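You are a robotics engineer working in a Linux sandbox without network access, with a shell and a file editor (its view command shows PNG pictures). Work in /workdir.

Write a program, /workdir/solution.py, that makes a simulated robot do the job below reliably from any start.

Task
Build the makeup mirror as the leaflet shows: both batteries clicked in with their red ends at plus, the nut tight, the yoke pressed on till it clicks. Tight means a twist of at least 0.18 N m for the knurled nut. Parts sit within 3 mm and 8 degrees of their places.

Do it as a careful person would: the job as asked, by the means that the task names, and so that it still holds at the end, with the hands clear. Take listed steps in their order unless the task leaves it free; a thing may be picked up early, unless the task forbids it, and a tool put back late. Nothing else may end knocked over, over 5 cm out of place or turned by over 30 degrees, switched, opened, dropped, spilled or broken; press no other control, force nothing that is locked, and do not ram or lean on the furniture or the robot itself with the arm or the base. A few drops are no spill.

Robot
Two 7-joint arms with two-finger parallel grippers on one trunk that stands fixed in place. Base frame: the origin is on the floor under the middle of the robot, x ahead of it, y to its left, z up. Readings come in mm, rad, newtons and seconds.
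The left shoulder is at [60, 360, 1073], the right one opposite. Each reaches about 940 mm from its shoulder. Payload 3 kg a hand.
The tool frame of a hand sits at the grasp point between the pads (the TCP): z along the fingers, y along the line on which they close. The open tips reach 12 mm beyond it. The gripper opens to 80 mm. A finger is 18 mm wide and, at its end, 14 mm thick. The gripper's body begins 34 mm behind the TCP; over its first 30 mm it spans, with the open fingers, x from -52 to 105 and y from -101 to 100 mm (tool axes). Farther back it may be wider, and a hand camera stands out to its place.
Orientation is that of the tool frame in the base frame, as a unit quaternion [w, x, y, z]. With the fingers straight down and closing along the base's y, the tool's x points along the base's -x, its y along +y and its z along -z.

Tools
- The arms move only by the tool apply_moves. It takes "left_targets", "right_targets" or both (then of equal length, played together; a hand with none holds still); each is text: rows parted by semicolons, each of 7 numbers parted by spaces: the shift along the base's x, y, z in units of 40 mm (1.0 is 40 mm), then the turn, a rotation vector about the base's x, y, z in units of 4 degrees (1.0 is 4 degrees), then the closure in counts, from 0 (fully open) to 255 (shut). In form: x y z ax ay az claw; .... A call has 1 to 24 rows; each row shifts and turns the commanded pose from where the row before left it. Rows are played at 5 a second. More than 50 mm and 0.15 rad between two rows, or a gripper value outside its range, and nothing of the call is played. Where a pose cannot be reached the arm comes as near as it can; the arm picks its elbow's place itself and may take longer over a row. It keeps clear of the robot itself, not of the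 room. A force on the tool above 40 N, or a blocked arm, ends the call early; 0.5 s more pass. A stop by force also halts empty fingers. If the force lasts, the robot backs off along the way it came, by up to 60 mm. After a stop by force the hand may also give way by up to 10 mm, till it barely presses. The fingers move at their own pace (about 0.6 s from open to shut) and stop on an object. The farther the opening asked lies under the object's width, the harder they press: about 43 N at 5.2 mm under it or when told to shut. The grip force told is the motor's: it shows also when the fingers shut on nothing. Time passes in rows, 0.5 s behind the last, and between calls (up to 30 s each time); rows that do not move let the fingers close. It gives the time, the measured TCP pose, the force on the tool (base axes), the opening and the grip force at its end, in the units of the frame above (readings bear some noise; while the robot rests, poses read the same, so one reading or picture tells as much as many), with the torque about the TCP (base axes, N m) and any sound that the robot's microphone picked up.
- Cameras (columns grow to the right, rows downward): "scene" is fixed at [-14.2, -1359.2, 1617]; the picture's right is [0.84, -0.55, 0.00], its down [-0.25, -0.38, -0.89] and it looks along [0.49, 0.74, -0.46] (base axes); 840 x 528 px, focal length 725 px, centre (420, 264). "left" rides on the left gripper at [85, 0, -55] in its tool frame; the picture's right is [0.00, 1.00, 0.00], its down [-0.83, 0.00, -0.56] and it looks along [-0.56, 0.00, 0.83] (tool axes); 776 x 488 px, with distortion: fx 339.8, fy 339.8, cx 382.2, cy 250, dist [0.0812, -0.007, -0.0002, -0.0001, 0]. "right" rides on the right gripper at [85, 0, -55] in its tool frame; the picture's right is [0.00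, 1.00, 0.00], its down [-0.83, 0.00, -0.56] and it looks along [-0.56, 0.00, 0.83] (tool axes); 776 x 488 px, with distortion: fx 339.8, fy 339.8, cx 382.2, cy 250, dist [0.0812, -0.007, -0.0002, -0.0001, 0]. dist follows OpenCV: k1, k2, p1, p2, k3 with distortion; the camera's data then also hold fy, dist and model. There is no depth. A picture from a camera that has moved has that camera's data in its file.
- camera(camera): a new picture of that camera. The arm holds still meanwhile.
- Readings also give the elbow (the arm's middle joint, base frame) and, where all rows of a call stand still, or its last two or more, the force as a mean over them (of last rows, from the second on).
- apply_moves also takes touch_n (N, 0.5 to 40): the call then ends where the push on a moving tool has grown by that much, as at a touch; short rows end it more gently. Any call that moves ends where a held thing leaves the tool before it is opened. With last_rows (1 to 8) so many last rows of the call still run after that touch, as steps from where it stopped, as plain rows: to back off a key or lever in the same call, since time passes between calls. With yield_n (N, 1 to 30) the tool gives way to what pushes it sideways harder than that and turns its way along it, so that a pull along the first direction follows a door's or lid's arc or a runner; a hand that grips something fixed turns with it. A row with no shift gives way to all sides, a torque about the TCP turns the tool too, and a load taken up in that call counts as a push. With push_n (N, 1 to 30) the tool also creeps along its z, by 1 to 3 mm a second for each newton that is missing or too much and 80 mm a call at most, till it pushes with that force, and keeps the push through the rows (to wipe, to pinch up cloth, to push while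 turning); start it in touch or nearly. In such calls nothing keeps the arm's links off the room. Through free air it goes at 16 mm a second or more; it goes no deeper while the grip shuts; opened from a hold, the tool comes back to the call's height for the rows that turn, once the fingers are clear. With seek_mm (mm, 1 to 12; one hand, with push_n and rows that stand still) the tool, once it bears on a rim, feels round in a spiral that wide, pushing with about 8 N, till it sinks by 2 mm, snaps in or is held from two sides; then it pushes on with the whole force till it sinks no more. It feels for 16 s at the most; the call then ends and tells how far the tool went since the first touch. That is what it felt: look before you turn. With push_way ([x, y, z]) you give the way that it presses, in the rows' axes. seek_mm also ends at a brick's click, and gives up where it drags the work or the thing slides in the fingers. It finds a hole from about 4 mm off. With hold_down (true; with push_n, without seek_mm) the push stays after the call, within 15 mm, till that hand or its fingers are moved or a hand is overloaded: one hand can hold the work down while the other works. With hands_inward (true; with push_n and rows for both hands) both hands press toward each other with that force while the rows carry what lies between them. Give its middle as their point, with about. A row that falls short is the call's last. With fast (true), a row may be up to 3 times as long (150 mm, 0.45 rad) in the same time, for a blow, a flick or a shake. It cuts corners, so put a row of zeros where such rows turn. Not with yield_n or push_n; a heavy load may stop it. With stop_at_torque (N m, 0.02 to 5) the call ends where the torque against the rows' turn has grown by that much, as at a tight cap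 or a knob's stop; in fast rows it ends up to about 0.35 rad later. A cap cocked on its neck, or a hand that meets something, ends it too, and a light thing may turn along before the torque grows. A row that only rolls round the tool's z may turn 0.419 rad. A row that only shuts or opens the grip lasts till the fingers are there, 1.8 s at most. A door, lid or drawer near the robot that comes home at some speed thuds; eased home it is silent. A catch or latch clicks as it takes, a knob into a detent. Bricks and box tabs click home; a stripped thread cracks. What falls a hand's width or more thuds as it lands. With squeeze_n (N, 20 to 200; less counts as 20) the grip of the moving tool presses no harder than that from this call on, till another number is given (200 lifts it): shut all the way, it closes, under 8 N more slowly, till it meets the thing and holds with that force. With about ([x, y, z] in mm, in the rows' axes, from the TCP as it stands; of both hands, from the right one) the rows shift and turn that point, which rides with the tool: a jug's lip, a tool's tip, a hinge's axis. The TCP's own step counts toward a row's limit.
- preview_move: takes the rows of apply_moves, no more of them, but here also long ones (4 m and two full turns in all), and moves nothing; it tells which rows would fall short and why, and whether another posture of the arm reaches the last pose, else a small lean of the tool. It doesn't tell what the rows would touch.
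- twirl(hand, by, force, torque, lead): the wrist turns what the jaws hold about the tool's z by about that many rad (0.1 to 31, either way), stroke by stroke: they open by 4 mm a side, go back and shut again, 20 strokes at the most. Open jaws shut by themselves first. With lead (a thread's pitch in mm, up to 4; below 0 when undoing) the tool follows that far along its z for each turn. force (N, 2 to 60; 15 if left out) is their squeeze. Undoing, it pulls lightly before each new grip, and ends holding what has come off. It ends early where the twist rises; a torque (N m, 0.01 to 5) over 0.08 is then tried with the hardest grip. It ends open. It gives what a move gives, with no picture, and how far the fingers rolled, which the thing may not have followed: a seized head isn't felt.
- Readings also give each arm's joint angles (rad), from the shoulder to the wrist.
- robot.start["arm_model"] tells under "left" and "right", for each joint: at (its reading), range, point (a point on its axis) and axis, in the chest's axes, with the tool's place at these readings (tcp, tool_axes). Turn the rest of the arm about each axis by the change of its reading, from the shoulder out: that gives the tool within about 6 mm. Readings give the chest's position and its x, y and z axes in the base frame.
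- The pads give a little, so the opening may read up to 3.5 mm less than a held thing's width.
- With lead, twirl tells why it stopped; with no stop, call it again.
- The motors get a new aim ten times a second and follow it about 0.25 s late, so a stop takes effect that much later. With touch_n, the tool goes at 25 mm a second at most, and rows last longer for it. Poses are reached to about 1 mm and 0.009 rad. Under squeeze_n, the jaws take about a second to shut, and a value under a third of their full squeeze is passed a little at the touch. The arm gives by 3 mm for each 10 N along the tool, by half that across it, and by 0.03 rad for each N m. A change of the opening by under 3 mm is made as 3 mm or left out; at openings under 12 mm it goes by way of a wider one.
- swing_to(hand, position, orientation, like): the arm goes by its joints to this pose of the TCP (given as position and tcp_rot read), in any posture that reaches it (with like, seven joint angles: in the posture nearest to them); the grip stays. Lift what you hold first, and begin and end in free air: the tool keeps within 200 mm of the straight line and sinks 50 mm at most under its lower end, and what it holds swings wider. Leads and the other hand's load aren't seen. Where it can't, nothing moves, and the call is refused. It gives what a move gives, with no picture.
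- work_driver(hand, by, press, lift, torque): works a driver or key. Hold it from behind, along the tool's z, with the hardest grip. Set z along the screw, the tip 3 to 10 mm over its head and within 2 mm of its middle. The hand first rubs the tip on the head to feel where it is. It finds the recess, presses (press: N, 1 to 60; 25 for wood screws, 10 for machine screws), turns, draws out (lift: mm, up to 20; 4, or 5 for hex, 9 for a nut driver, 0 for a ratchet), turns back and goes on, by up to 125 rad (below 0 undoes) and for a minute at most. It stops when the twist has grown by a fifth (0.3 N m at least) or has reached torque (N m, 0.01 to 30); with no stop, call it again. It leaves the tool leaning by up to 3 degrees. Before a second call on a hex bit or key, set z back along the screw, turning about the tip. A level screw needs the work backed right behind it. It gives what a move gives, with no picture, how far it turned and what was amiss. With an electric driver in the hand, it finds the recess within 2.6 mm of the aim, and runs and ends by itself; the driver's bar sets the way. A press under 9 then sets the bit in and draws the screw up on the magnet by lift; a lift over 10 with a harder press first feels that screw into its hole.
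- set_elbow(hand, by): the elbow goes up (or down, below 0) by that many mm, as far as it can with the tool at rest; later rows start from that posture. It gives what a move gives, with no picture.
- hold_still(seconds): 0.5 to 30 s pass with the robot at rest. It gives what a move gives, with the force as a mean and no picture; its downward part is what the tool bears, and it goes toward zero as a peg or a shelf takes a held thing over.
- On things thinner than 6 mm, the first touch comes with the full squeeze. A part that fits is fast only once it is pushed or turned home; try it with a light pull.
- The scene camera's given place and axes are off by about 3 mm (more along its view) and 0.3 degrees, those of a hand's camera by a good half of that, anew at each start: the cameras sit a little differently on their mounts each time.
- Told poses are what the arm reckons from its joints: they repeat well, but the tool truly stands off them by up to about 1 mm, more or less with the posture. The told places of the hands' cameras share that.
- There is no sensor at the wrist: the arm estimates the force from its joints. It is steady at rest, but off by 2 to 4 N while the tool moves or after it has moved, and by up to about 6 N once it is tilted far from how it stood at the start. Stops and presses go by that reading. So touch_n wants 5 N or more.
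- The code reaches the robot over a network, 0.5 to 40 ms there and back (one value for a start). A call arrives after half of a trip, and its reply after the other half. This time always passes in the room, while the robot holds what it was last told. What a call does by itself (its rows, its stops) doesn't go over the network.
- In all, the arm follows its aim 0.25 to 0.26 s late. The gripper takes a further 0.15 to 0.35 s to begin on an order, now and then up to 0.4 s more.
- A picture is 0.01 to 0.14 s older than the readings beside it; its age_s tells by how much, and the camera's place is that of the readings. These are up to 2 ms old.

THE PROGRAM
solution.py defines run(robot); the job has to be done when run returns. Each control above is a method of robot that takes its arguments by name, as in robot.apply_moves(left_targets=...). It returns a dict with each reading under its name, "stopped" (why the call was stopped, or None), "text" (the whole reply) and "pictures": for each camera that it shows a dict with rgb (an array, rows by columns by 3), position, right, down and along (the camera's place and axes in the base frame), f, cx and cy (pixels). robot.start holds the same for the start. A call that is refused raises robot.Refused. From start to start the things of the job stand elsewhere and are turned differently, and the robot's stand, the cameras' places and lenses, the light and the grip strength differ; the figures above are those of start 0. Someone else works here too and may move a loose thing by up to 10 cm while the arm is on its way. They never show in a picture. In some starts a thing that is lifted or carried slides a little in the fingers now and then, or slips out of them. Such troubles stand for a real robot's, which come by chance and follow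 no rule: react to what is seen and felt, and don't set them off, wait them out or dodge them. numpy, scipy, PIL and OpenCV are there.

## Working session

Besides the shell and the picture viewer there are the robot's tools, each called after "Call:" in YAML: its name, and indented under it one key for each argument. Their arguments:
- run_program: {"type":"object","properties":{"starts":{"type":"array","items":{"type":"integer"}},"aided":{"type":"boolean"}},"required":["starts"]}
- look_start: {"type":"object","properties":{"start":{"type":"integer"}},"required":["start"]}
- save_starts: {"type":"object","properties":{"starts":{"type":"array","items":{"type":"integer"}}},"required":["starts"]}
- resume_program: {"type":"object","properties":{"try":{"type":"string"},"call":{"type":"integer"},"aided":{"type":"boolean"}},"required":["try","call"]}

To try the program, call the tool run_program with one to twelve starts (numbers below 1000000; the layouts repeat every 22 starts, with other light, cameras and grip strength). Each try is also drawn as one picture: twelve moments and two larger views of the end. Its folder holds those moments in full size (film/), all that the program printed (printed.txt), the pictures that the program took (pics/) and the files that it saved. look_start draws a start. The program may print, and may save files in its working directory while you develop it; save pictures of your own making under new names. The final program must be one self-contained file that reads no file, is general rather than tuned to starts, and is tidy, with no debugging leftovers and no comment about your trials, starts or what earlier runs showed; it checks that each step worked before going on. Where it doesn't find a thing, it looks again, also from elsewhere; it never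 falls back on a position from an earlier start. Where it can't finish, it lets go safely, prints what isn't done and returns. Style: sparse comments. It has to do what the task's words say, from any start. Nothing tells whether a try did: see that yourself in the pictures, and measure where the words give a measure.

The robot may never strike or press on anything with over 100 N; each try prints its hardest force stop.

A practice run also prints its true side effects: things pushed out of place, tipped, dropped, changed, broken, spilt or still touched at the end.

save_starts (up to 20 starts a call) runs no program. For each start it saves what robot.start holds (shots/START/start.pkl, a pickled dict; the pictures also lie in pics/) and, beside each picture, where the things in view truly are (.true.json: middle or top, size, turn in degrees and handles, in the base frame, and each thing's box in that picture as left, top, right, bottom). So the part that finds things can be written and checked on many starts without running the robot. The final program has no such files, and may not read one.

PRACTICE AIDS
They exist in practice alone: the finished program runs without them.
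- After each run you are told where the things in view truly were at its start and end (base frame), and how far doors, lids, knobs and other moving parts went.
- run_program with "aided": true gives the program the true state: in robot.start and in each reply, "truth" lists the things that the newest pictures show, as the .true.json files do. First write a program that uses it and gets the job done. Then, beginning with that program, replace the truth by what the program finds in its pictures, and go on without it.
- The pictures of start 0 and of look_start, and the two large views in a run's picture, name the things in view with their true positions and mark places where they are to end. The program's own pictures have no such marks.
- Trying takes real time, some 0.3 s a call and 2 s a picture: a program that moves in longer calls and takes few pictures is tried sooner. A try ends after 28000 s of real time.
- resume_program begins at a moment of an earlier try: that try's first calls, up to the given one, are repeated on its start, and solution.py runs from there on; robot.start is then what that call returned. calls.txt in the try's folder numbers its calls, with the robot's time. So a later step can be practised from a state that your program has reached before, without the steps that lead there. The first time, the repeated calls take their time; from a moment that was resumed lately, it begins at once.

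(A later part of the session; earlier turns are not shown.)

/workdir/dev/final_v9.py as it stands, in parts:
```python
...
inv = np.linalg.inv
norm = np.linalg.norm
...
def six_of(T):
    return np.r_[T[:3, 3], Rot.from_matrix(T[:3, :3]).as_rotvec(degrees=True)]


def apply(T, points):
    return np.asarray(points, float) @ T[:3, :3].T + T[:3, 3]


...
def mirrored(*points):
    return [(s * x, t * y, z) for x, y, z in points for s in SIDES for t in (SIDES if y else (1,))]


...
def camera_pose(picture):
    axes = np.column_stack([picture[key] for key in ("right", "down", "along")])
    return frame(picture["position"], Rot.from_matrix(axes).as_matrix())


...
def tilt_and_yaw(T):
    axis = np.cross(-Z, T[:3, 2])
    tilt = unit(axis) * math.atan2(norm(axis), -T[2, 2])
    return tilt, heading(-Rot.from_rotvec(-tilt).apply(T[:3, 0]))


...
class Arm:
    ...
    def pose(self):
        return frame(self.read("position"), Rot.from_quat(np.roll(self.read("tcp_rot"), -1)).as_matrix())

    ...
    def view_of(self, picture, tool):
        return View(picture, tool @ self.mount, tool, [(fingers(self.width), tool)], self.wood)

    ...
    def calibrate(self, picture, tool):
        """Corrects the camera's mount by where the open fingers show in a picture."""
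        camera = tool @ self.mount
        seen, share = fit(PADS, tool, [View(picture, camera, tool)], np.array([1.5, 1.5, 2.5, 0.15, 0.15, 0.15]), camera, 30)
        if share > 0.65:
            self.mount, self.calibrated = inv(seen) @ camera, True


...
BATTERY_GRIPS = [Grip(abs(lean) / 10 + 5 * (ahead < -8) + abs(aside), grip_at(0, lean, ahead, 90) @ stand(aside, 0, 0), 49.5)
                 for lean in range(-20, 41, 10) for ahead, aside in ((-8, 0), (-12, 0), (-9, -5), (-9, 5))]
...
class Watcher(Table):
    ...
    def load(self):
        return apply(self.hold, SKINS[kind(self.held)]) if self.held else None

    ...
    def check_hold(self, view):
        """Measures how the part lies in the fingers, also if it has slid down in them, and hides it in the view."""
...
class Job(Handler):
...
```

Call:
run_program:
  starts: [2001,2002,2003,2004,2005,2006,2007,2008,2009,2010,2011]
  aided: false

```text
start 2001: the program ran to its end; ended at 469 s after 322 calls; force stops 0; side effects: none; picture: runs/065_start2001/film.png
truly, at the start (base frame, mm): mirror base middle [733.0, -159.0, 794.0], turned 57.0 degrees; battery cover middle [718.0, 243.0, 759.0], turned 43.0 degrees; column middle [535.0, 231.0, 752.0], turned 47.0 degrees; mirror head middle [750.0, -467.0, 813.0], turned -80.0 degrees; battery middle [671.0, 82.0, 755.0], turned -105.0 degrees; battery middle [714.0, 70.0, 755.0], turned 75.0 degrees; knurled nut middle [546.0, 159.0, 746.0], turned -25.0 degrees; yoke middle [618.0, -383.0, 797.0], turned -73.0 degrees; yoke rest middle [618.0, -383.0, 752.0], turned -73.0 degrees; mirror rest middle [750.0, -467.0, 779.0], turned -80.0 degrees; battery rest middle [693.0, 76.0, 746.0], turned -105.0 degrees
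truly, at the end (base frame, mm): mirror base middle [735.0, -158.0, 794.0], turned 50.0 degrees; battery cover middle [736.0, -158.0, 775.0], turned -42.0 degrees; column middle [735.0, -158.0, 807.0], turned 6.0 degrees; mirror head middle [735.0, -159.0, 919.0], turned 50.0 degrees; battery middle [756.0, -176.0, 767.0], turned 51.0 degrees; battery middle [715.0, -141.0, 767.0], turned 49.0 degrees; knurled nut middle [735.0, -158.0, 826.0], turned -78.0 degrees; yoke middle [735.0, -158.0, 880.0], turned -130.0 degrees; yoke rest middle [618.0, -383.0, 752.0], turned -74.0 degrees; mirror rest middle [750.0, -467.0, 779.0], turned -80.0 degrees
The mirror is built.

start 2002: the program ran to its end; ended at 584 s after 460 calls; force stops 0; side effects: none; picture: runs/065_start2002/film.png
truly, at the start (base frame, mm): mirror base middle [769.0, -129.0, 794.0], turned 3.0 degrees; battery cover middle [863.0, 87.0, 759.0], turned 119.0 degrees; column middle [647.0, -167.0, 752.0], turned -60.0 degrees; mirror head middle [913.0, -521.0, 813.0], turned -76.0 degrees; battery middle [648.0, 5.0, 755.0], turned -93.0 degrees; battery middle [692.0, 3.0, 755.0], turned 87.0 degrees; knurled nut middle [702.0, 102.0, 746.0], turned 33.0 degrees; yoke middle [637.0, -433.0, 797.0], turned -58.0 degrees; battery rest middle [670.0, 4.0, 746.0], turned -93.0 degrees; yoke rest middle [637.0, -433.0, 752.0], turned -58.0 degrees
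truly, at the end (base frame, mm): mirror base middle [770.0, -129.0, 794.0], turned -22.0 degrees; battery cover middle [769.0, -128.0, 775.0], turned 127.0 degrees; column middle [770.0, -129.0, 807.0], turned -81.0 degrees; mirror head middle [770.0, -129.0, 919.0], turned -21.0 degrees; knurled nut middle [770.0, -129.0, 826.0], turned -28.0 degrees; yoke middle [770.0, -129.0, 880.0], turned -21.0 degrees; yoke rest middle [637.0, -433.0, 752.0], turned -62.0 degrees
The mirror is built.

start 2003: the program ran to its end; ended at 1068 s after 662 calls; force stops 0; side effects: lm cell on the floor; picture: runs/065_start2003/film.png
truly, at the start (base frame, mm): mirror base middle [669.0, -235.0, 794.0], turned -49.0 degrees; battery cover middle [739.0, -45.0, 759.0], turned 89.0 degrees; column middle [512.0, -134.0, 752.0], turned 14.0 degrees; mirror head middle [798.0, -518.0, 813.0], turned -57.0 degrees; battery middle [575.0, -55.0, 755.0], turned -98.0 degrees; battery middle [619.0, -61.0, 755.0], turned 82.0 degrees; knurled nut middle [547.0, 40.0, 746.0], turned -175.0 degrees; yoke middle [644.0, -562.0, 797.0], turned -73.0 degrees; battery rest middle [597.0, -58.0, 746.0], turned -98.0 degrees; mirror rest middle [798.0, -518.0, 779.0], turned -57.0 degrees; yoke rest middle [644.0, -562.0, 752.0], turned -73.0 degrees
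truly, at the end (base frame, mm): mirror base middle [610.0, -180.0, 794.0], turned -67.0 degrees; battery cover middle [739.0, -45.0, 759.0], turned 89.0 degrees; column middle [512.0, -134.0, 752.0], turned 14.0 degrees; mirror head middle [798.0, -518.0, 813.0], turned -57.0 degrees; battery middle [635.0, -169.0, 767.0], turned -68.0 degrees; battery middle [179.0, -171.0, 7.0], turned -22.0 degrees; knurled nut middle [547.0, 40.0, 746.0], turned -175.0 degrees; yoke middle [644.0, -562.0, 797.0], turned -73.0 degrees; yoke rest middle [644.0, -562.0, 752.0], turned -73.0 degrees
readying the base: the base slid in the fingers
the second battery: stopped in row 10 (right hand): the held thing left the tool
the second battery: the battery was not found
the second battery: the battery was not found
the second battery: the battery could not be gripped where it was
the second battery: the battery was not found
the second battery: the battery was not found
the second battery: the battery was not found
the second battery: the battery was not found
the second battery: the battery was not found
the second battery: the battery was not found
Not done: the second battery, the cover, the column, the nut, tightening the nut, reading the blade, the yoke, the mirror head, putting the head's rest back

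start 2004: the program ran to its end; ended at 446 s after 294 calls; force stops 0; side effects: none; picture: runs/065_start2004/film.png
truly, at the start (base frame, mm): mirror base middle [740.0, -76.0, 794.0], turned -114.0 degrees; battery cover middle [643.0, 217.0, 759.0], turned 168.0 degrees; column middle [597.0, -88.0, 752.0], turned -48.0 degrees; mirror head middle [770.0, -533.0, 813.0], turned -81.0 degrees; battery middle [485.0, 14.0, 755.0], turned -94.0 degrees; battery middle [529.0, 10.0, 755.0], turned 86.0 degrees; knurled nut middle [756.0, 86.0, 746.0], turned 45.0 degrees; yoke middle [582.0, -342.0, 797.0], turned -100.0 degrees; yoke rest middle [582.0, -342.0, 752.0], turned -100.0 degrees; mirror rest middle [770.0, -533.0, 779.0], turned -81.0 degrees; battery rest middle [507.0, 12.0, 746.0], turned -94.0 degrees
truly, at the end (base frame, mm): mirror base middle [737.0, -73.0, 794.0], turned -124.0 degrees; battery cover middle [736.0, -73.0, 775.0], turned 29.0 degrees; column middle [737.0, -73.0, 807.0], turned -67.0 degrees; mirror head middle [736.0, -74.0, 919.0], turned 54.0 degrees; battery middle [759.0, -88.0, 767.0], turned -125.0 degrees; battery middle [714.0, -58.0, 767.0], turned -123.0 degrees; knurled nut middle [737.0, -73.0, 826.0], turned -49.0 degrees; yoke middle [737.0, -73.0, 880.0], turned -126.0 degrees; yoke rest middle [582.0, -342.0, 752.0], turned -103.0 degrees
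The mirror is built.

start 2005: the program ran to its end; ended at 413 s after 289 calls; force stops 0; side effects: none; picture: runs/065_start2005/film.png
truly, at the start (base frame, mm): mirror base middle [674.0, -212.0, 794.0], turned -101.0 degrees; battery cover middle [723.0, 17.0, 759.0], turned -101.0 degrees; column middle [566.0, -121.0, 752.0], turned 26.0 degrees; mirror head middle [774.0, -492.0, 813.0], turned -81.0 degrees; battery middle [552.0, -18.0, 755.0], turned -90.0 degrees; battery middle [596.0, -18.0, 755.0], turned 90.0 degrees; knurled nut middle [590.0, 173.0, 746.0], turned -120.0 degrees; yoke middle [596.0, -417.0, 797.0], turned -103.0 degrees; yoke rest middle [596.0, -417.0, 752.0], turned -103.0 degrees; battery rest middle [574.0, -18.0, 746.0], turned -90.0 degrees
truly, at the end (base frame, mm): mirror base middle [676.0, -211.0, 794.0], turned -106.0 degrees; battery cover middle [676.0, -211.0, 775.0], turned 78.0 degrees; column middle [676.0, -211.0, 807.0], turned 10.0 degrees; mirror head middle [676.0, -211.0, 919.0], turned -104.0 degrees; battery middle [702.0, -219.0, 767.0], turned -107.0 degrees; battery middle [650.0, -204.0, 767.0], turned -106.0 degrees; knurled nut middle [676.0, -211.0, 826.0], turned -180.0 degrees; yoke middle [676.0, -211.0, 880.0], turned -104.0 degrees; yoke rest middle [596.0, -417.0, 752.0], turned -106.0 degrees
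The mirror is built.

start 2006: the program ran to its end; ended at 501 s after 382 calls; force stops 0; side effects: none; picture: runs/065_start2006/film.png
truly, at the start (base frame, mm): mirror base middle [767.0, -266.0, 794.0], turned -167.0 degrees; battery cover middle [770.0, 29.0, 759.0], turned -105.0 degrees; column middle [610.0, -154.0, 752.0], turned -73.0 degrees; mirror head middle [787.0, -490.0, 813.0], turned -59.0 degrees; battery middle [578.0, 15.0, 755.0], turned -103.0 degrees; battery middle [621.0, 5.0, 755.0], turned 77.0 degrees; knurled nut middle [738.0, 306.0, 746.0], turned -164.0 degrees; yoke middle [613.0, -415.0, 797.0], turned -116.0 degrees; battery rest middle [600.0, 10.0, 746.0], turned -103.0 degrees; yoke rest middle [613.0, -415.0, 752.0], turned -116.0 degrees
truly, at the end (base frame, mm): mirror base middle [768.0, -263.0, 794.0], turned -174.0 degrees; battery cover middle [768.0, -263.0, 775.0], turned -175.0 degrees; column middle [768.0, -263.0, 807.0], turned -97.0 degrees; mirror head middle [768.0, -263.0, 919.0], turned 6.0 degrees; knurled nut middle [768.0, -263.0, 826.0], turned 50.0 degrees; yoke middle [768.0, -263.0, 880.0], turned -174.0 degrees; yoke rest middle [612.0, -415.0, 752.0], turned -116.0 degrees
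the nut: the nut is not where it was
The mirror is built.

start 2007: the program ran to its end; ended at 557 s after 398 calls; force stops 0; side effects: none; picture: runs/065_start2007/film.png
truly, at the start (base frame, mm): mirror base middle [666.0, -227.0, 794.0], turned -177.0 degrees; battery cover middle [837.0, -140.0, 759.0], turned -176.0 degrees; column middle [763.0, -1.0, 752.0], turned 67.0 degrees; mirror head middle [953.0, -515.0, 813.0], turned -89.0 degrees; battery middle [596.0, -61.0, 755.0], turned -86.0 degrees; battery middle [640.0, -57.0, 755.0], turned 94.0 degrees; knurled nut middle [753.0, 88.0, 746.0], turned -50.0 degrees; yoke middle [733.0, -456.0, 797.0], turned -106.0 degrees; yoke rest middle [733.0, -456.0, 752.0], turned -106.0 degrees; battery rest middle [618.0, -59.0, 746.0], turned -86.0 degrees
truly, at the end (base frame, mm): mirror base middle [669.0, -227.0, 794.0], turned 172.0 degrees; battery cover middle [669.0, -228.0, 775.0], turned -138.0 degrees; column middle [669.0, -227.0, 807.0], turned 42.0 degrees; mirror head middle [668.0, -227.0, 919.0], turned -7.0 degrees; battery middle [665.0, -254.0, 767.0], turned 173.0 degrees; battery middle [672.0, -201.0, 767.0], turned 171.0 degrees; knurled nut middle [669.0, -227.0, 826.0], turned 154.0 degrees; yoke middle [669.0, -227.0, 880.0], turned -7.0 degrees; yoke rest middle [733.0, -456.0, 752.0], turned -108.0 degrees
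the column: the column is not where it was
The mirror is built.

start 2008: the program ran to its end; ended at 361 s after 237 calls; force stops 0; side effects: none; picture: runs/065_start2008/film.png
truly, at the start (base frame, mm): mirror base middle [791.0, -170.0, 794.0], turned 149.0 degrees; battery cover middle [853.0, 37.0, 759.0], turned 128.0 degrees; column middle [664.0, 167.0, 752.0], turned -121.0 degrees; mirror head middle [960.0, -403.0, 813.0], turned -62.0 degrees; battery middle [620.0, 74.0, 755.0], turned -82.0 degrees; battery middle [664.0, 81.0, 755.0], turned 98.0 degrees; knurled nut middle [654.0, 258.0, 746.0], turned -157.0 degrees; yoke middle [625.0, -434.0, 797.0], turned -86.0 degrees; yoke rest middle [625.0, -434.0, 752.0], turned -86.0 degrees; battery rest middle [642.0, 78.0, 746.0], turned -82.0 degrees
truly, at the end (base frame, mm): mirror base middle [807.0, -234.0, 794.0], turned 171.0 degrees; battery cover middle [853.0, 37.0, 759.0], turned 128.0 degrees; column middle [664.0, 167.0, 752.0], turned -121.0 degrees; mirror head middle [960.0, -403.0, 813.0], turned -62.0 degrees; battery middle [811.0, -207.0, 767.0], turned 171.0 degrees; battery middle [644.0, -218.0, 747.0], turned 0.0 degrees; knurled nut middle [654.0, 258.0, 746.0], turned -157.0 degrees; yoke middle [625.0, -434.0, 797.0], turned -86.0 degrees; yoke rest middle [625.0, -434.0, 752.0], turned -86.0 degrees
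readying the base: the base is not where it was
the first battery: stopped in row 9 (right hand): the held thing left the tool
the second battery: stopped in row 7 (right hand): the held thing left the tool
the second battery: the battery cannot be put down as it is held
the second battery: there is no place for the battery
the second battery: there is no place for the battery
the second battery: there is no place for the battery
the second battery: there is no place for the battery
the second battery: there is no place for the battery
the second battery: there is no place for the battery
the second battery: there is no place for the battery
the second battery: there is no place for the battery
Not done: the second battery, the cover, the column, the nut, tightening the nut, reading the blade, the yoke, the mirror head, putting the head's rest back

start 2009: the program ran to its end; ended at 426 s after 295 calls; force stops 0; side effects: none; picture: runs/065_start2009/film.png
truly, at the start (base frame, mm): mirror base middle [783.0, -191.0, 794.0], turned -130.0 degrees; battery cover middle [680.0, 264.0, 759.0], turned 67.0 degrees; column middle [785.0, 50.0, 752.0], turned 140.0 degrees; mirror head middle [837.0, -406.0, 813.0], turned -69.0 degrees; battery middle [663.0, 19.0, 755.0], turned -53.0 degrees; battery middle [698.0, 45.0, 755.0], turned 127.0 degrees; knurled nut middle [548.0, 128.0, 746.0], turned 151.0 degrees; yoke middle [582.0, -273.0, 797.0], turned -78.0 degrees; yoke rest middle [582.0, -273.0, 752.0], turned -78.0 degrees; battery rest middle [680.0, 32.0, 746.0], turned -53.0 degrees
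truly, at the end (base frame, mm): mirror base middle [784.0, -191.0, 794.0], turned -138.0 degrees; battery cover middle [784.0, -191.0, 775.0], turned -41.0 degrees; column middle [784.0, -191.0, 807.0], turned 59.0 degrees; mirror head middle [784.0, -191.0, 919.0], turned 43.0 degrees; battery middle [802.0, -211.0, 767.0], turned -139.0 degrees; battery middle [766.0, -171.0, 767.0], turned -137.0 degrees; knurled nut middle [784.0, -191.0, 826.0], turned 103.0 degrees; yoke middle [784.0, -191.0, 880.0], turned -137.0 degrees; yoke rest middle [582.0, -272.0, 752.0], turned -84.0 degrees
The mirror is built.

start 2010: the program ran to its end; ended at 496 s after 365 calls; force stops 0; side effects: none; picture: runs/065_start2010/film.png
truly, at the start (base frame, mm): mirror base middle [692.0, -198.0, 794.0], turned 173.0 degrees; battery cover middle [755.0, 148.0, 759.0], turned 139.0 degrees; column middle [738.0, -12.0, 752.0], turned -43.0 degrees; mirror head middle [838.0, -478.0, 813.0], turned -123.0 degrees; battery middle [527.0, 0.0, 755.0], turned -106.0 degrees; battery middle [570.0, -12.0, 755.0], turned 74.0 degrees; knurled nut middle [677.0, 328.0, 746.0], turned 160.0 degrees; yoke middle [633.0, -388.0, 797.0], turned -59.0 degrees; yoke rest middle [633.0, -388.0, 752.0], turned -59.0 degrees; battery rest middle [548.0, -6.0, 746.0], turned -106.0 degrees
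truly, at the end (base frame, mm): mirror base middle [694.0, -199.0, 794.0], turned 161.0 degrees; battery cover middle [694.0, -199.0, 775.0], turned 139.0 degrees; column middle [694.0, -198.0, 807.0], turned 9.0 degrees; mirror head middle [694.0, -199.0, 919.0], turned -20.0 degrees; knurled nut middle [694.0, -199.0, 826.0], turned 159.0 degrees; yoke middle [694.0, -199.0, 880.0], turned -20.0 degrees; yoke rest middle [633.0, -388.0, 752.0], turned -64.0 degrees
the column: stopped in row 9 (right hand): the held thing left the tool
The mirror is built.

start 2011: the program ran to its end; ended at 514 s after 378 calls; force stops 2, the hardest at 43 N; side effects: none; picture: runs/065_start2011/film.png
truly, at the start (base frame, mm): mirror base middle [770.0, 76.0, 794.0], turned -2.0 degrees; battery cover middle [753.0, 308.0, 759.0], turned -115.0 degrees; column middle [672.0, -52.0, 752.0], turned -177.0 degrees; mirror head middle [730.0, -387.0, 813.0], turned -94.0 degrees; battery middle [555.0, 45.0, 755.0], turned -78.0 degrees; battery middle [598.0, 54.0, 755.0], turned 102.0 degrees; knurled nut middle [594.0, 298.0, 746.0], turned 47.0 degrees; yoke middle [586.0, -416.0, 797.0], turned -89.0 degrees; battery rest middle [576.0, 50.0, 746.0], turned -78.0 degrees
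truly, at the end (base frame, mm): mirror base middle [712.0, 48.0, 794.0], turned 17.0 degrees; battery cover middle [713.0, 49.0, 775.0], turned 172.0 degrees; column middle [712.0, 48.0, 807.0], turned -176.0 degrees; mirror head middle [713.0, 48.0, 919.0], turned 18.0 degrees; battery middle [705.0, 74.0, 767.0], turned 15.0 degrees; battery middle [720.0, 22.0, 767.0], turned 16.0 degrees; knurled nut middle [712.0, 48.0, 826.0], turned -41.0 degrees; yoke middle [712.0, 48.0, 880.0], turned 18.0 degrees; yoke rest middle [585.0, -416.0, 752.0], turned -92.0 degrees; mirror rest middle [730.0, -387.0, 779.0], turned -94.0 degrees
The mirror is built.
```

View /workdir/runs/065_start2003/film.png

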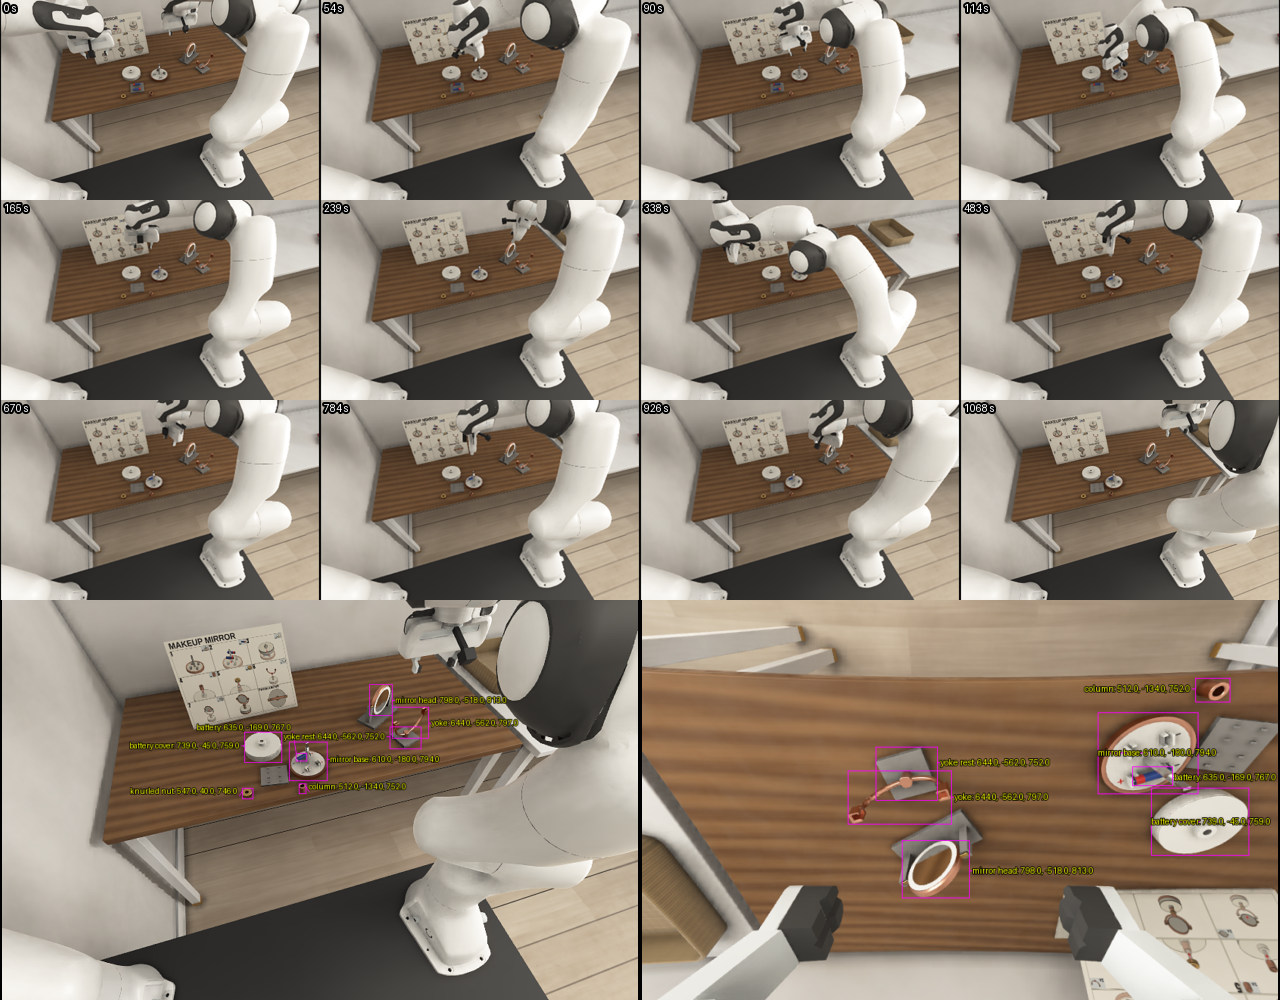

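```bash
cd /workdir; cat dev/mont.py | head -30; for s in 2003 2008; do ls runs/065_start$s/pics/*.png | sed 's/.*\///; s/.png//; s/_right//' | tr '\n' ' '; echo; done; dev/mk x1
```

```text
import sys,glob,os
from PIL import Image,ImageDraw
def mont(files,out,cols=2,scale=1.0,rot=False,crop=None):
    ims=[]
    for f in files:
        im=Image.open(f).convert('RGB')
        if crop: im=im.crop(crop)
        if rot: im=im.rotate(180)
        if scale!=1: im=im.resize((int(im.width*scale),int(im.height*scale)),Image.LANCZOS)
        ImageDraw.Draw(im).text((3,3),os.path.basename(f),fill=(255,255,0))
        ims.append(im)
    w=max(i.width for i in ims);h=max(i.height for i in ims)
    W=Image.new('RGB',(w*cols,h*((len(ims)+cols-1)//cols)))
    for k,i in enumerate(ims): W.paste(i,((k%cols)*w,(k//cols)*h))
    W.save(out)
if __name__=='__main__':
    import argparse
    a=argparse.ArgumentParser();a.add_argument('f',nargs='+');a.add_argument('-c',type=int,default=2);a.add_argument('-s',type=float,default=1);a.add_argument('-r',action='store_true');a.add_argument('-o',default='/tmp/a.png');a.add_argument('-k',default=None)
    a=a.parse_args(); mont(a.f,a.o,a.c,a.s,a.r,tuple(map(int,a.k.split(','))) if a.k else None)
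000_left 000 000_scene 002_left 007 009 013 020 022 028 038 041 045 048 051 058 061 067 072 079 083 091 094 100 105 115 122 129 131 137 149 152 156 159 163 167 171 174 177 181 186 189 193 196 199 203 207 212 215 219 225 229 232 235 240 243 246 249 254 257 260 264 267 270 274 280 283 287 290 293 297 301 304 307 310 313 333 336 339 342 345 348 351 355 358 361 364 367 371 374 378 381 384 388 391 394 397 404 407 410 413 417 421 424 427 430 434 438 441 444 447 450 454 459 462 465 471 474 477 480 484 487 490 493 497 500 504 507 510 513 516 524 528 531 534 537 541 544 547 550 554 558 561 564 567 570 574 579 582 585 588 593 596 599 602 607 610 613 616 619 622 626 629 633 636 639 642 645 649 653 656 663 666 669 672 675 678 681 684 687 690 693 697 700 703 707 710 
000_left 000 000_scene 002_left 007 009 013 020 022 029 033 036 040 043 051 053 059 065 072 077 086 088 094 107 110 113 117 126 128 134 139 149 157 163 165 171 184 188 191 194 215 217 222 226 227 231 232 238 241 242 244 245 250 252 253 256 257 259 
2107 lines
```

Call:
run_program:
  starts: [2003,2008]
  aided: true

```text
start 2003: the program ran to its end; ended at 522 s after 397 calls; force stops 2, the hardest at 44 N; side effects: none; picture: runs/066_start2003/film.png
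truly, at the start (base frame, mm): mirror base middle [669.0, -235.0, 794.0], turned -49.0 degrees; battery cover middle [739.0, -45.0, 759.0], turned 89.0 degrees; column middle [512.0, -134.0, 752.0], turned 14.0 degrees; mirror head middle [798.0, -518.0, 813.0], turned -57.0 degrees; battery middle [575.0, -55.0, 755.0], turned -98.0 degrees; battery middle [619.0, -61.0, 755.0], turned 82.0 degrees; knurled nut middle [547.0, 40.0, 746.0], turned -175.0 degrees; yoke middle [644.0, -562.0, 797.0], turned -73.0 degrees; battery rest middle [597.0, -58.0, 746.0], turned -98.0 degrees; mirror rest middle [798.0, -518.0, 779.0], turned -57.0 degrees; yoke rest middle [644.0, -562.0, 752.0], turned -73.0 degrees
truly, at the end (base frame, mm): mirror base middle [618.0, -242.0, 794.0], turned -65.0 degrees; battery cover middle [619.0, -242.0, 775.0], turned -5.0 degrees; column middle [619.0, -242.0, 807.0], turned -35.0 degrees; mirror head middle [618.0, -242.0, 919.0], turned -62.0 degrees; battery middle [643.0, -231.0, 767.0], turned -66.0 degrees; battery middle [594.0, -254.0, 767.0], turned -64.0 degrees; knurled nut middle [618.0, -242.0, 826.0], turned -174.0 degrees; yoke middle [618.0, -242.0, 880.0], turned -62.0 degrees; yoke rest middle [644.0, -562.0, 752.0], turned -77.0 degrees
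readying the base: the base is not where it was
the second battery: stopped in row 7 (right hand): the held thing left the tool
The mirror is built.

start 2008: the program ran to its end; ended at 635 s after 475 calls; force stops 0; side effects: none; picture: runs/066_start2008/film.png
truly, at the start (base frame, mm): mirror base middle [791.0, -170.0, 794.0], turned 149.0 degrees; battery cover middle [853.0, 37.0, 759.0], turned 128.0 degrees; column middle [664.0, 167.0, 752.0], turned -121.0 degrees; mirror head middle [960.0, -403.0, 813.0], turned -62.0 degrees; battery middle [620.0, 74.0, 755.0], turned -82.0 degrees; battery middle [664.0, 81.0, 755.0], turned 98.0 degrees; knurled nut middle [654.0, 258.0, 746.0], turned -157.0 degrees; yoke middle [625.0, -434.0, 797.0], turned -86.0 degrees; yoke rest middle [625.0, -434.0, 752.0], turned -86.0 degrees; battery rest middle [642.0, 78.0, 746.0], turned -82.0 degrees
truly, at the end (base frame, mm): mirror base middle [783.0, -170.0, 794.0], turned 148.0 degrees; battery cover middle [784.0, -170.0, 775.0], turned 175.0 degrees; column middle [784.0, -170.0, 807.0], turned 161.0 degrees; mirror head middle [784.0, -170.0, 919.0], turned -32.0 degrees; knurled nut middle [783.0, -170.0, 826.0], turned 120.0 degrees; yoke middle [783.0, -170.0, 880.0], turned -32.0 degrees; yoke rest middle [625.0, -434.0, 752.0], turned -87.0 degrees
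the first battery: stopped in row 10 (right hand): the held thing left the tool
the second battery: stopped in row 11 (right hand): the held thing left the tool
The mirror is built.
```

```bash
cd /workdir; P=runs/065_start2003/pics; python3 dev/mont.py $(for n in 131 137 149 152 156 163 310 313 333; do echo $P/${n}_right.png; done) -c 3 -s 0.66 -o /tmp/a.png; P=runs/065_start2008/pics; python3 dev/mont.py $(for n in 165 171 184 188 191 194 215 217 222; do echo $P/${n}_right.png; done) -c 3 -s 0.66 -o /tmp/b.png; sed -n 131,150p runs/065_start2003/calls.txt | tr '\n' ';'; echo; sed -n 310,336p runs/065_start2003/calls.txt | tr '\n' ';'
```

```text
131 152.0 s apply_moves;132 152.0 s camera;133 152.1 s preview_move;134 155.0 s apply_moves;135 155.0 s camera;136 158.6 s preview_move;137 160.9 s apply_moves;138 160.9 s camera;139 161.0 s preview_move;140 164.7 s apply_moves;141 164.7 s camera;142 164.8 s preview_move;143 170.1 s apply_moves;144 172.6 s apply_moves;145 172.6 s camera;146 177.9 s preview_move;147 180.8 s apply_moves;148 180.8 s camera;149 180.8 s preview_move;150 183.8 s apply_moves;
310 450.5 s camera;311 450.5 s preview_move;312 453.4 s apply_moves;313 453.4 s camera;314 453.4 s preview_move;315 456.4 s apply_moves;316 456.4 s camera;317 460.3 s preview_move;318 463.0 s apply_moves;319 463.0 s camera;320 467.7 s preview_move;321 473.0 s apply_moves;322 473.0 s camera;323 473.0 s preview_move;324 475.9 s apply_moves;325 475.9 s camera;326 476.0 s preview_move;327 478.9 s apply_moves;328 478.9 s camera;329 482.6 s preview_move;330 484.7 s apply_moves;331 484.7 s camera;332 484.8 s preview_move;333 488.4 s apply_moves;334 488.4 s camera;335 493.0 s preview_move;336 498.3 s apply_moves;
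```

View /tmp/a.png

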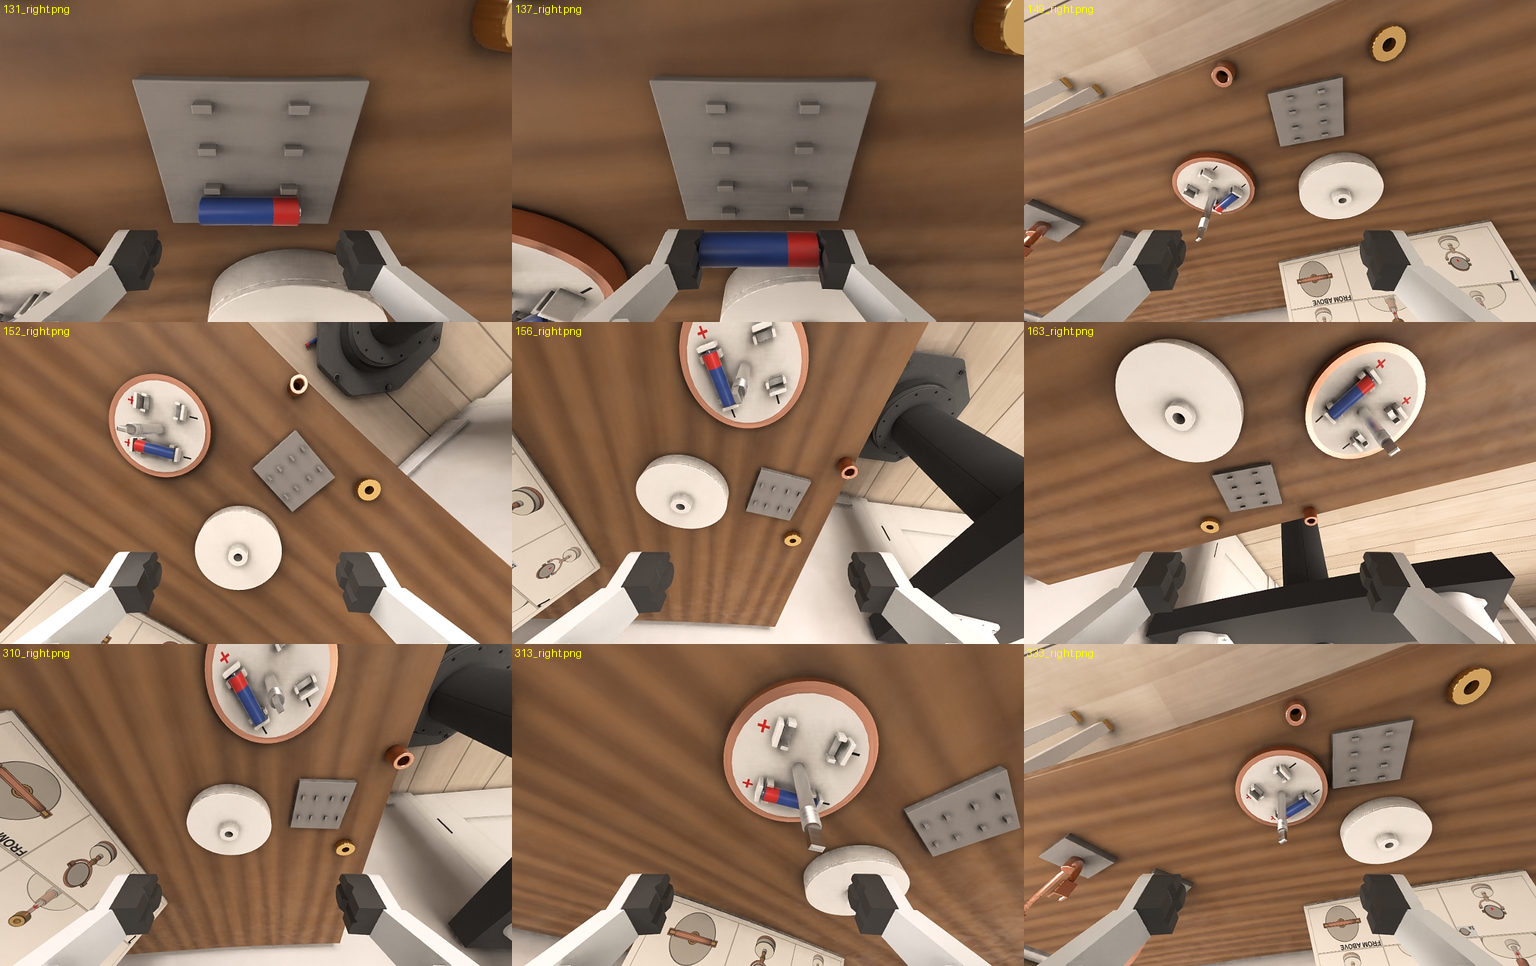

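View /tmp/b.png

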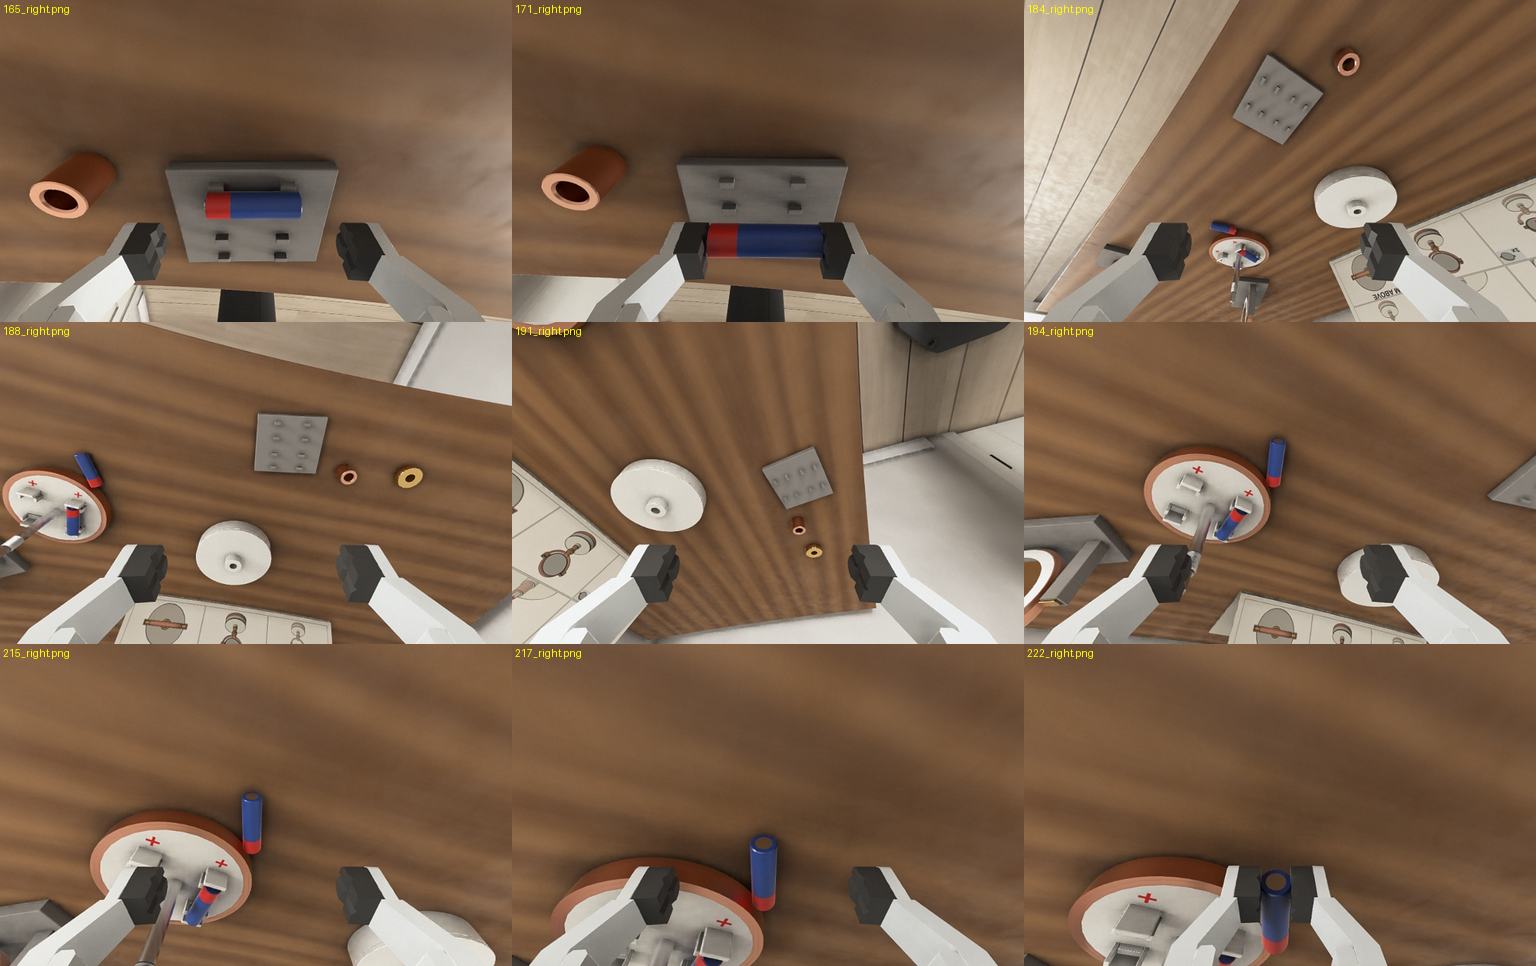

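Call:
save_starts:
  starts: [2008]

```text
shots/2008: start.pkl, pics/000_scene.true.json, pics/000_right.true.json, pics/000_left.true.json
```

```bash
cd /workdir; cat > /tmp/o.py <<'EOF'
import runpy,pickle,json,cv2,numpy as np,types
g=runpy.run_path('dev/final_v9.py'); globals().update(g)
st=pickle.load(open('shots/2008/start.pkl','rb')); R=types.SimpleNamespace(start=st); job=Job(R); arm=job.arm=job.right
def pic(n):
    p=json.load(open(f'runs/065_start2008/pics/{n}_right.json')); p={**st['pictures']['right'],**{k:v for k,v in p.items() if k in st['pictures']['right']}}
    p['rgb']=cv2.imread(f'runs/065_start2008/pics/{n}_right.png')[:,:,::-1].copy(); return p
m0=arm.mount.copy(); arm.calibrate(*arm.first_shot); print(arm.calibrated)
tool=lambda p: camera_pose(p)@inv(m0)
for n in (217,222,226,227,231): T=tool(pic(n)); print(n,T[:3,3].round(1),np.degrees(norm(tilt_and_yaw(T)[0])).round(),round(tilt_and_yaw(T)[1]))
arm.reading=dict(st,right_grip_width=13.6); arm.wood=np.array([120,80,50.])
for n in (222,226,227,231):
    p=pic(n); T=tool(p); lean=15*round(np.degrees(norm(tilt_and_yaw(tool(pic(222)))[0]))/15)
    for grip in BATTERY_GRIPS:
        if not grip.fits and grip.pose[0,3]==-19 and abs(np.degrees(norm(tilt_and_yaw(grip.pose)[0]))-lean)<1 and grip.pose[2,3]<11:
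            if n==222: job.held,job.grip,job.hold,job.first_hold='battery 2',grip,inv(grip.pose),inv(grip.pose); g0=grip
            job.check_hold(arm.view_of(p,T)); H=inv(job.hold); tips=apply(H,mirrored((9,20,12)))[:,2].min()+6.9
            print(n,'planned',six_of(g0.pose).round(1)[:3],'now',H[:3,3].round(1),'turn',six_of(H@inv(g0.pose))[3:].round(1),'tips over table',tips.round(1))
EOF
python3 /tmp/o.py
```

```text
True
217 [ 714.2 -194.8  776. ] 0.0 17
222 [ 712.1 -195.6  778.9] 0.0 17
226 [ 711.9 -195.6  808.8] 0.0 17
227 [ 712.  -195.6  808.7] 0.0 17
231 [ 711.7 -195.2  838.8] 0.0 17
222 planned [-19.   0.   7.] now [-19.   -0.    4.8] turn [-0.  -1.2  0.5] tips over table -0.5
226 planned [-19.   0.   7.] now [-19.   -0.    4.8] turn [-0.2 -1.2  0.6] tips over table -0.6
227 planned [-19.   0.   7.] now [-19.   -0.1   4.8] turn [-0.3 -1.1  0.7] tips over table -0.6
231 planned [-19.   0.   7.] now [-19.   -0.    4.8] turn [-0.1 -1.1  0.5] tips over table -0.5
```

```bash
cd /workdir && ls dev dev/src && wc -l dev/src/* && cat dev/mk && cat dev/src/x1.py
```

```text
dev:
batt.py
build.py
dv.py
ed.py
final_v5.py
final_v8.py
final_v9.py
geo.py
layouts.py
lg
lib0.py
lib1.py
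mc.py
mk
mont.py
nut.py
off.py
refine.py
rs
slips.py
sm
src
src_v1
src_v2
src_v3
src_v4
src_v5
src_v6
src_v7
src_v8
src_v9
views.py
vis0.py
vis1.py

dev/src:
a2_parts.py
a_vision.py
b_arm.py
c_plan.py
d_job.py
e_run.py
x1.py
x2.py
x3.py
z_debug.py
   133 dev/src/a2_parts.py
   486 dev/src/a_vision.py
   215 dev/src/b_arm.py
   343 dev/src/c_plan.py
   864 dev/src/d_job.py
     5 dev/src/e_run.py
     9 dev/src/x1.py
    13 dev/src/x2.py
    16 dev/src/x3.py
    57 dev/src/z_debug.py
  2141 total
#!/bin/bash
cd /workdir; python3 dev/build.py a_vision a2_parts b_arm c_plan d_job ${1:-x1}

def run(robot):
    robot=Counting(robot); job=Job(robot); t=_time.time()
    rng=np.random.default_rng(int(abs(robot.start['right_position'][0])*10)+SEED)
    for n in STRESS: DROPS[n]=[rng.uniform(*SPAN)]
    try: work(job, job.steps())
    except Exception: log(traceback.format_exc()); print(traceback.format_exc()[-400:])
    log('real time %.0f'%(_time.time()-t)); dump()
STRESS=(); SEED=0; SPAN=(0.2,0.9)
```

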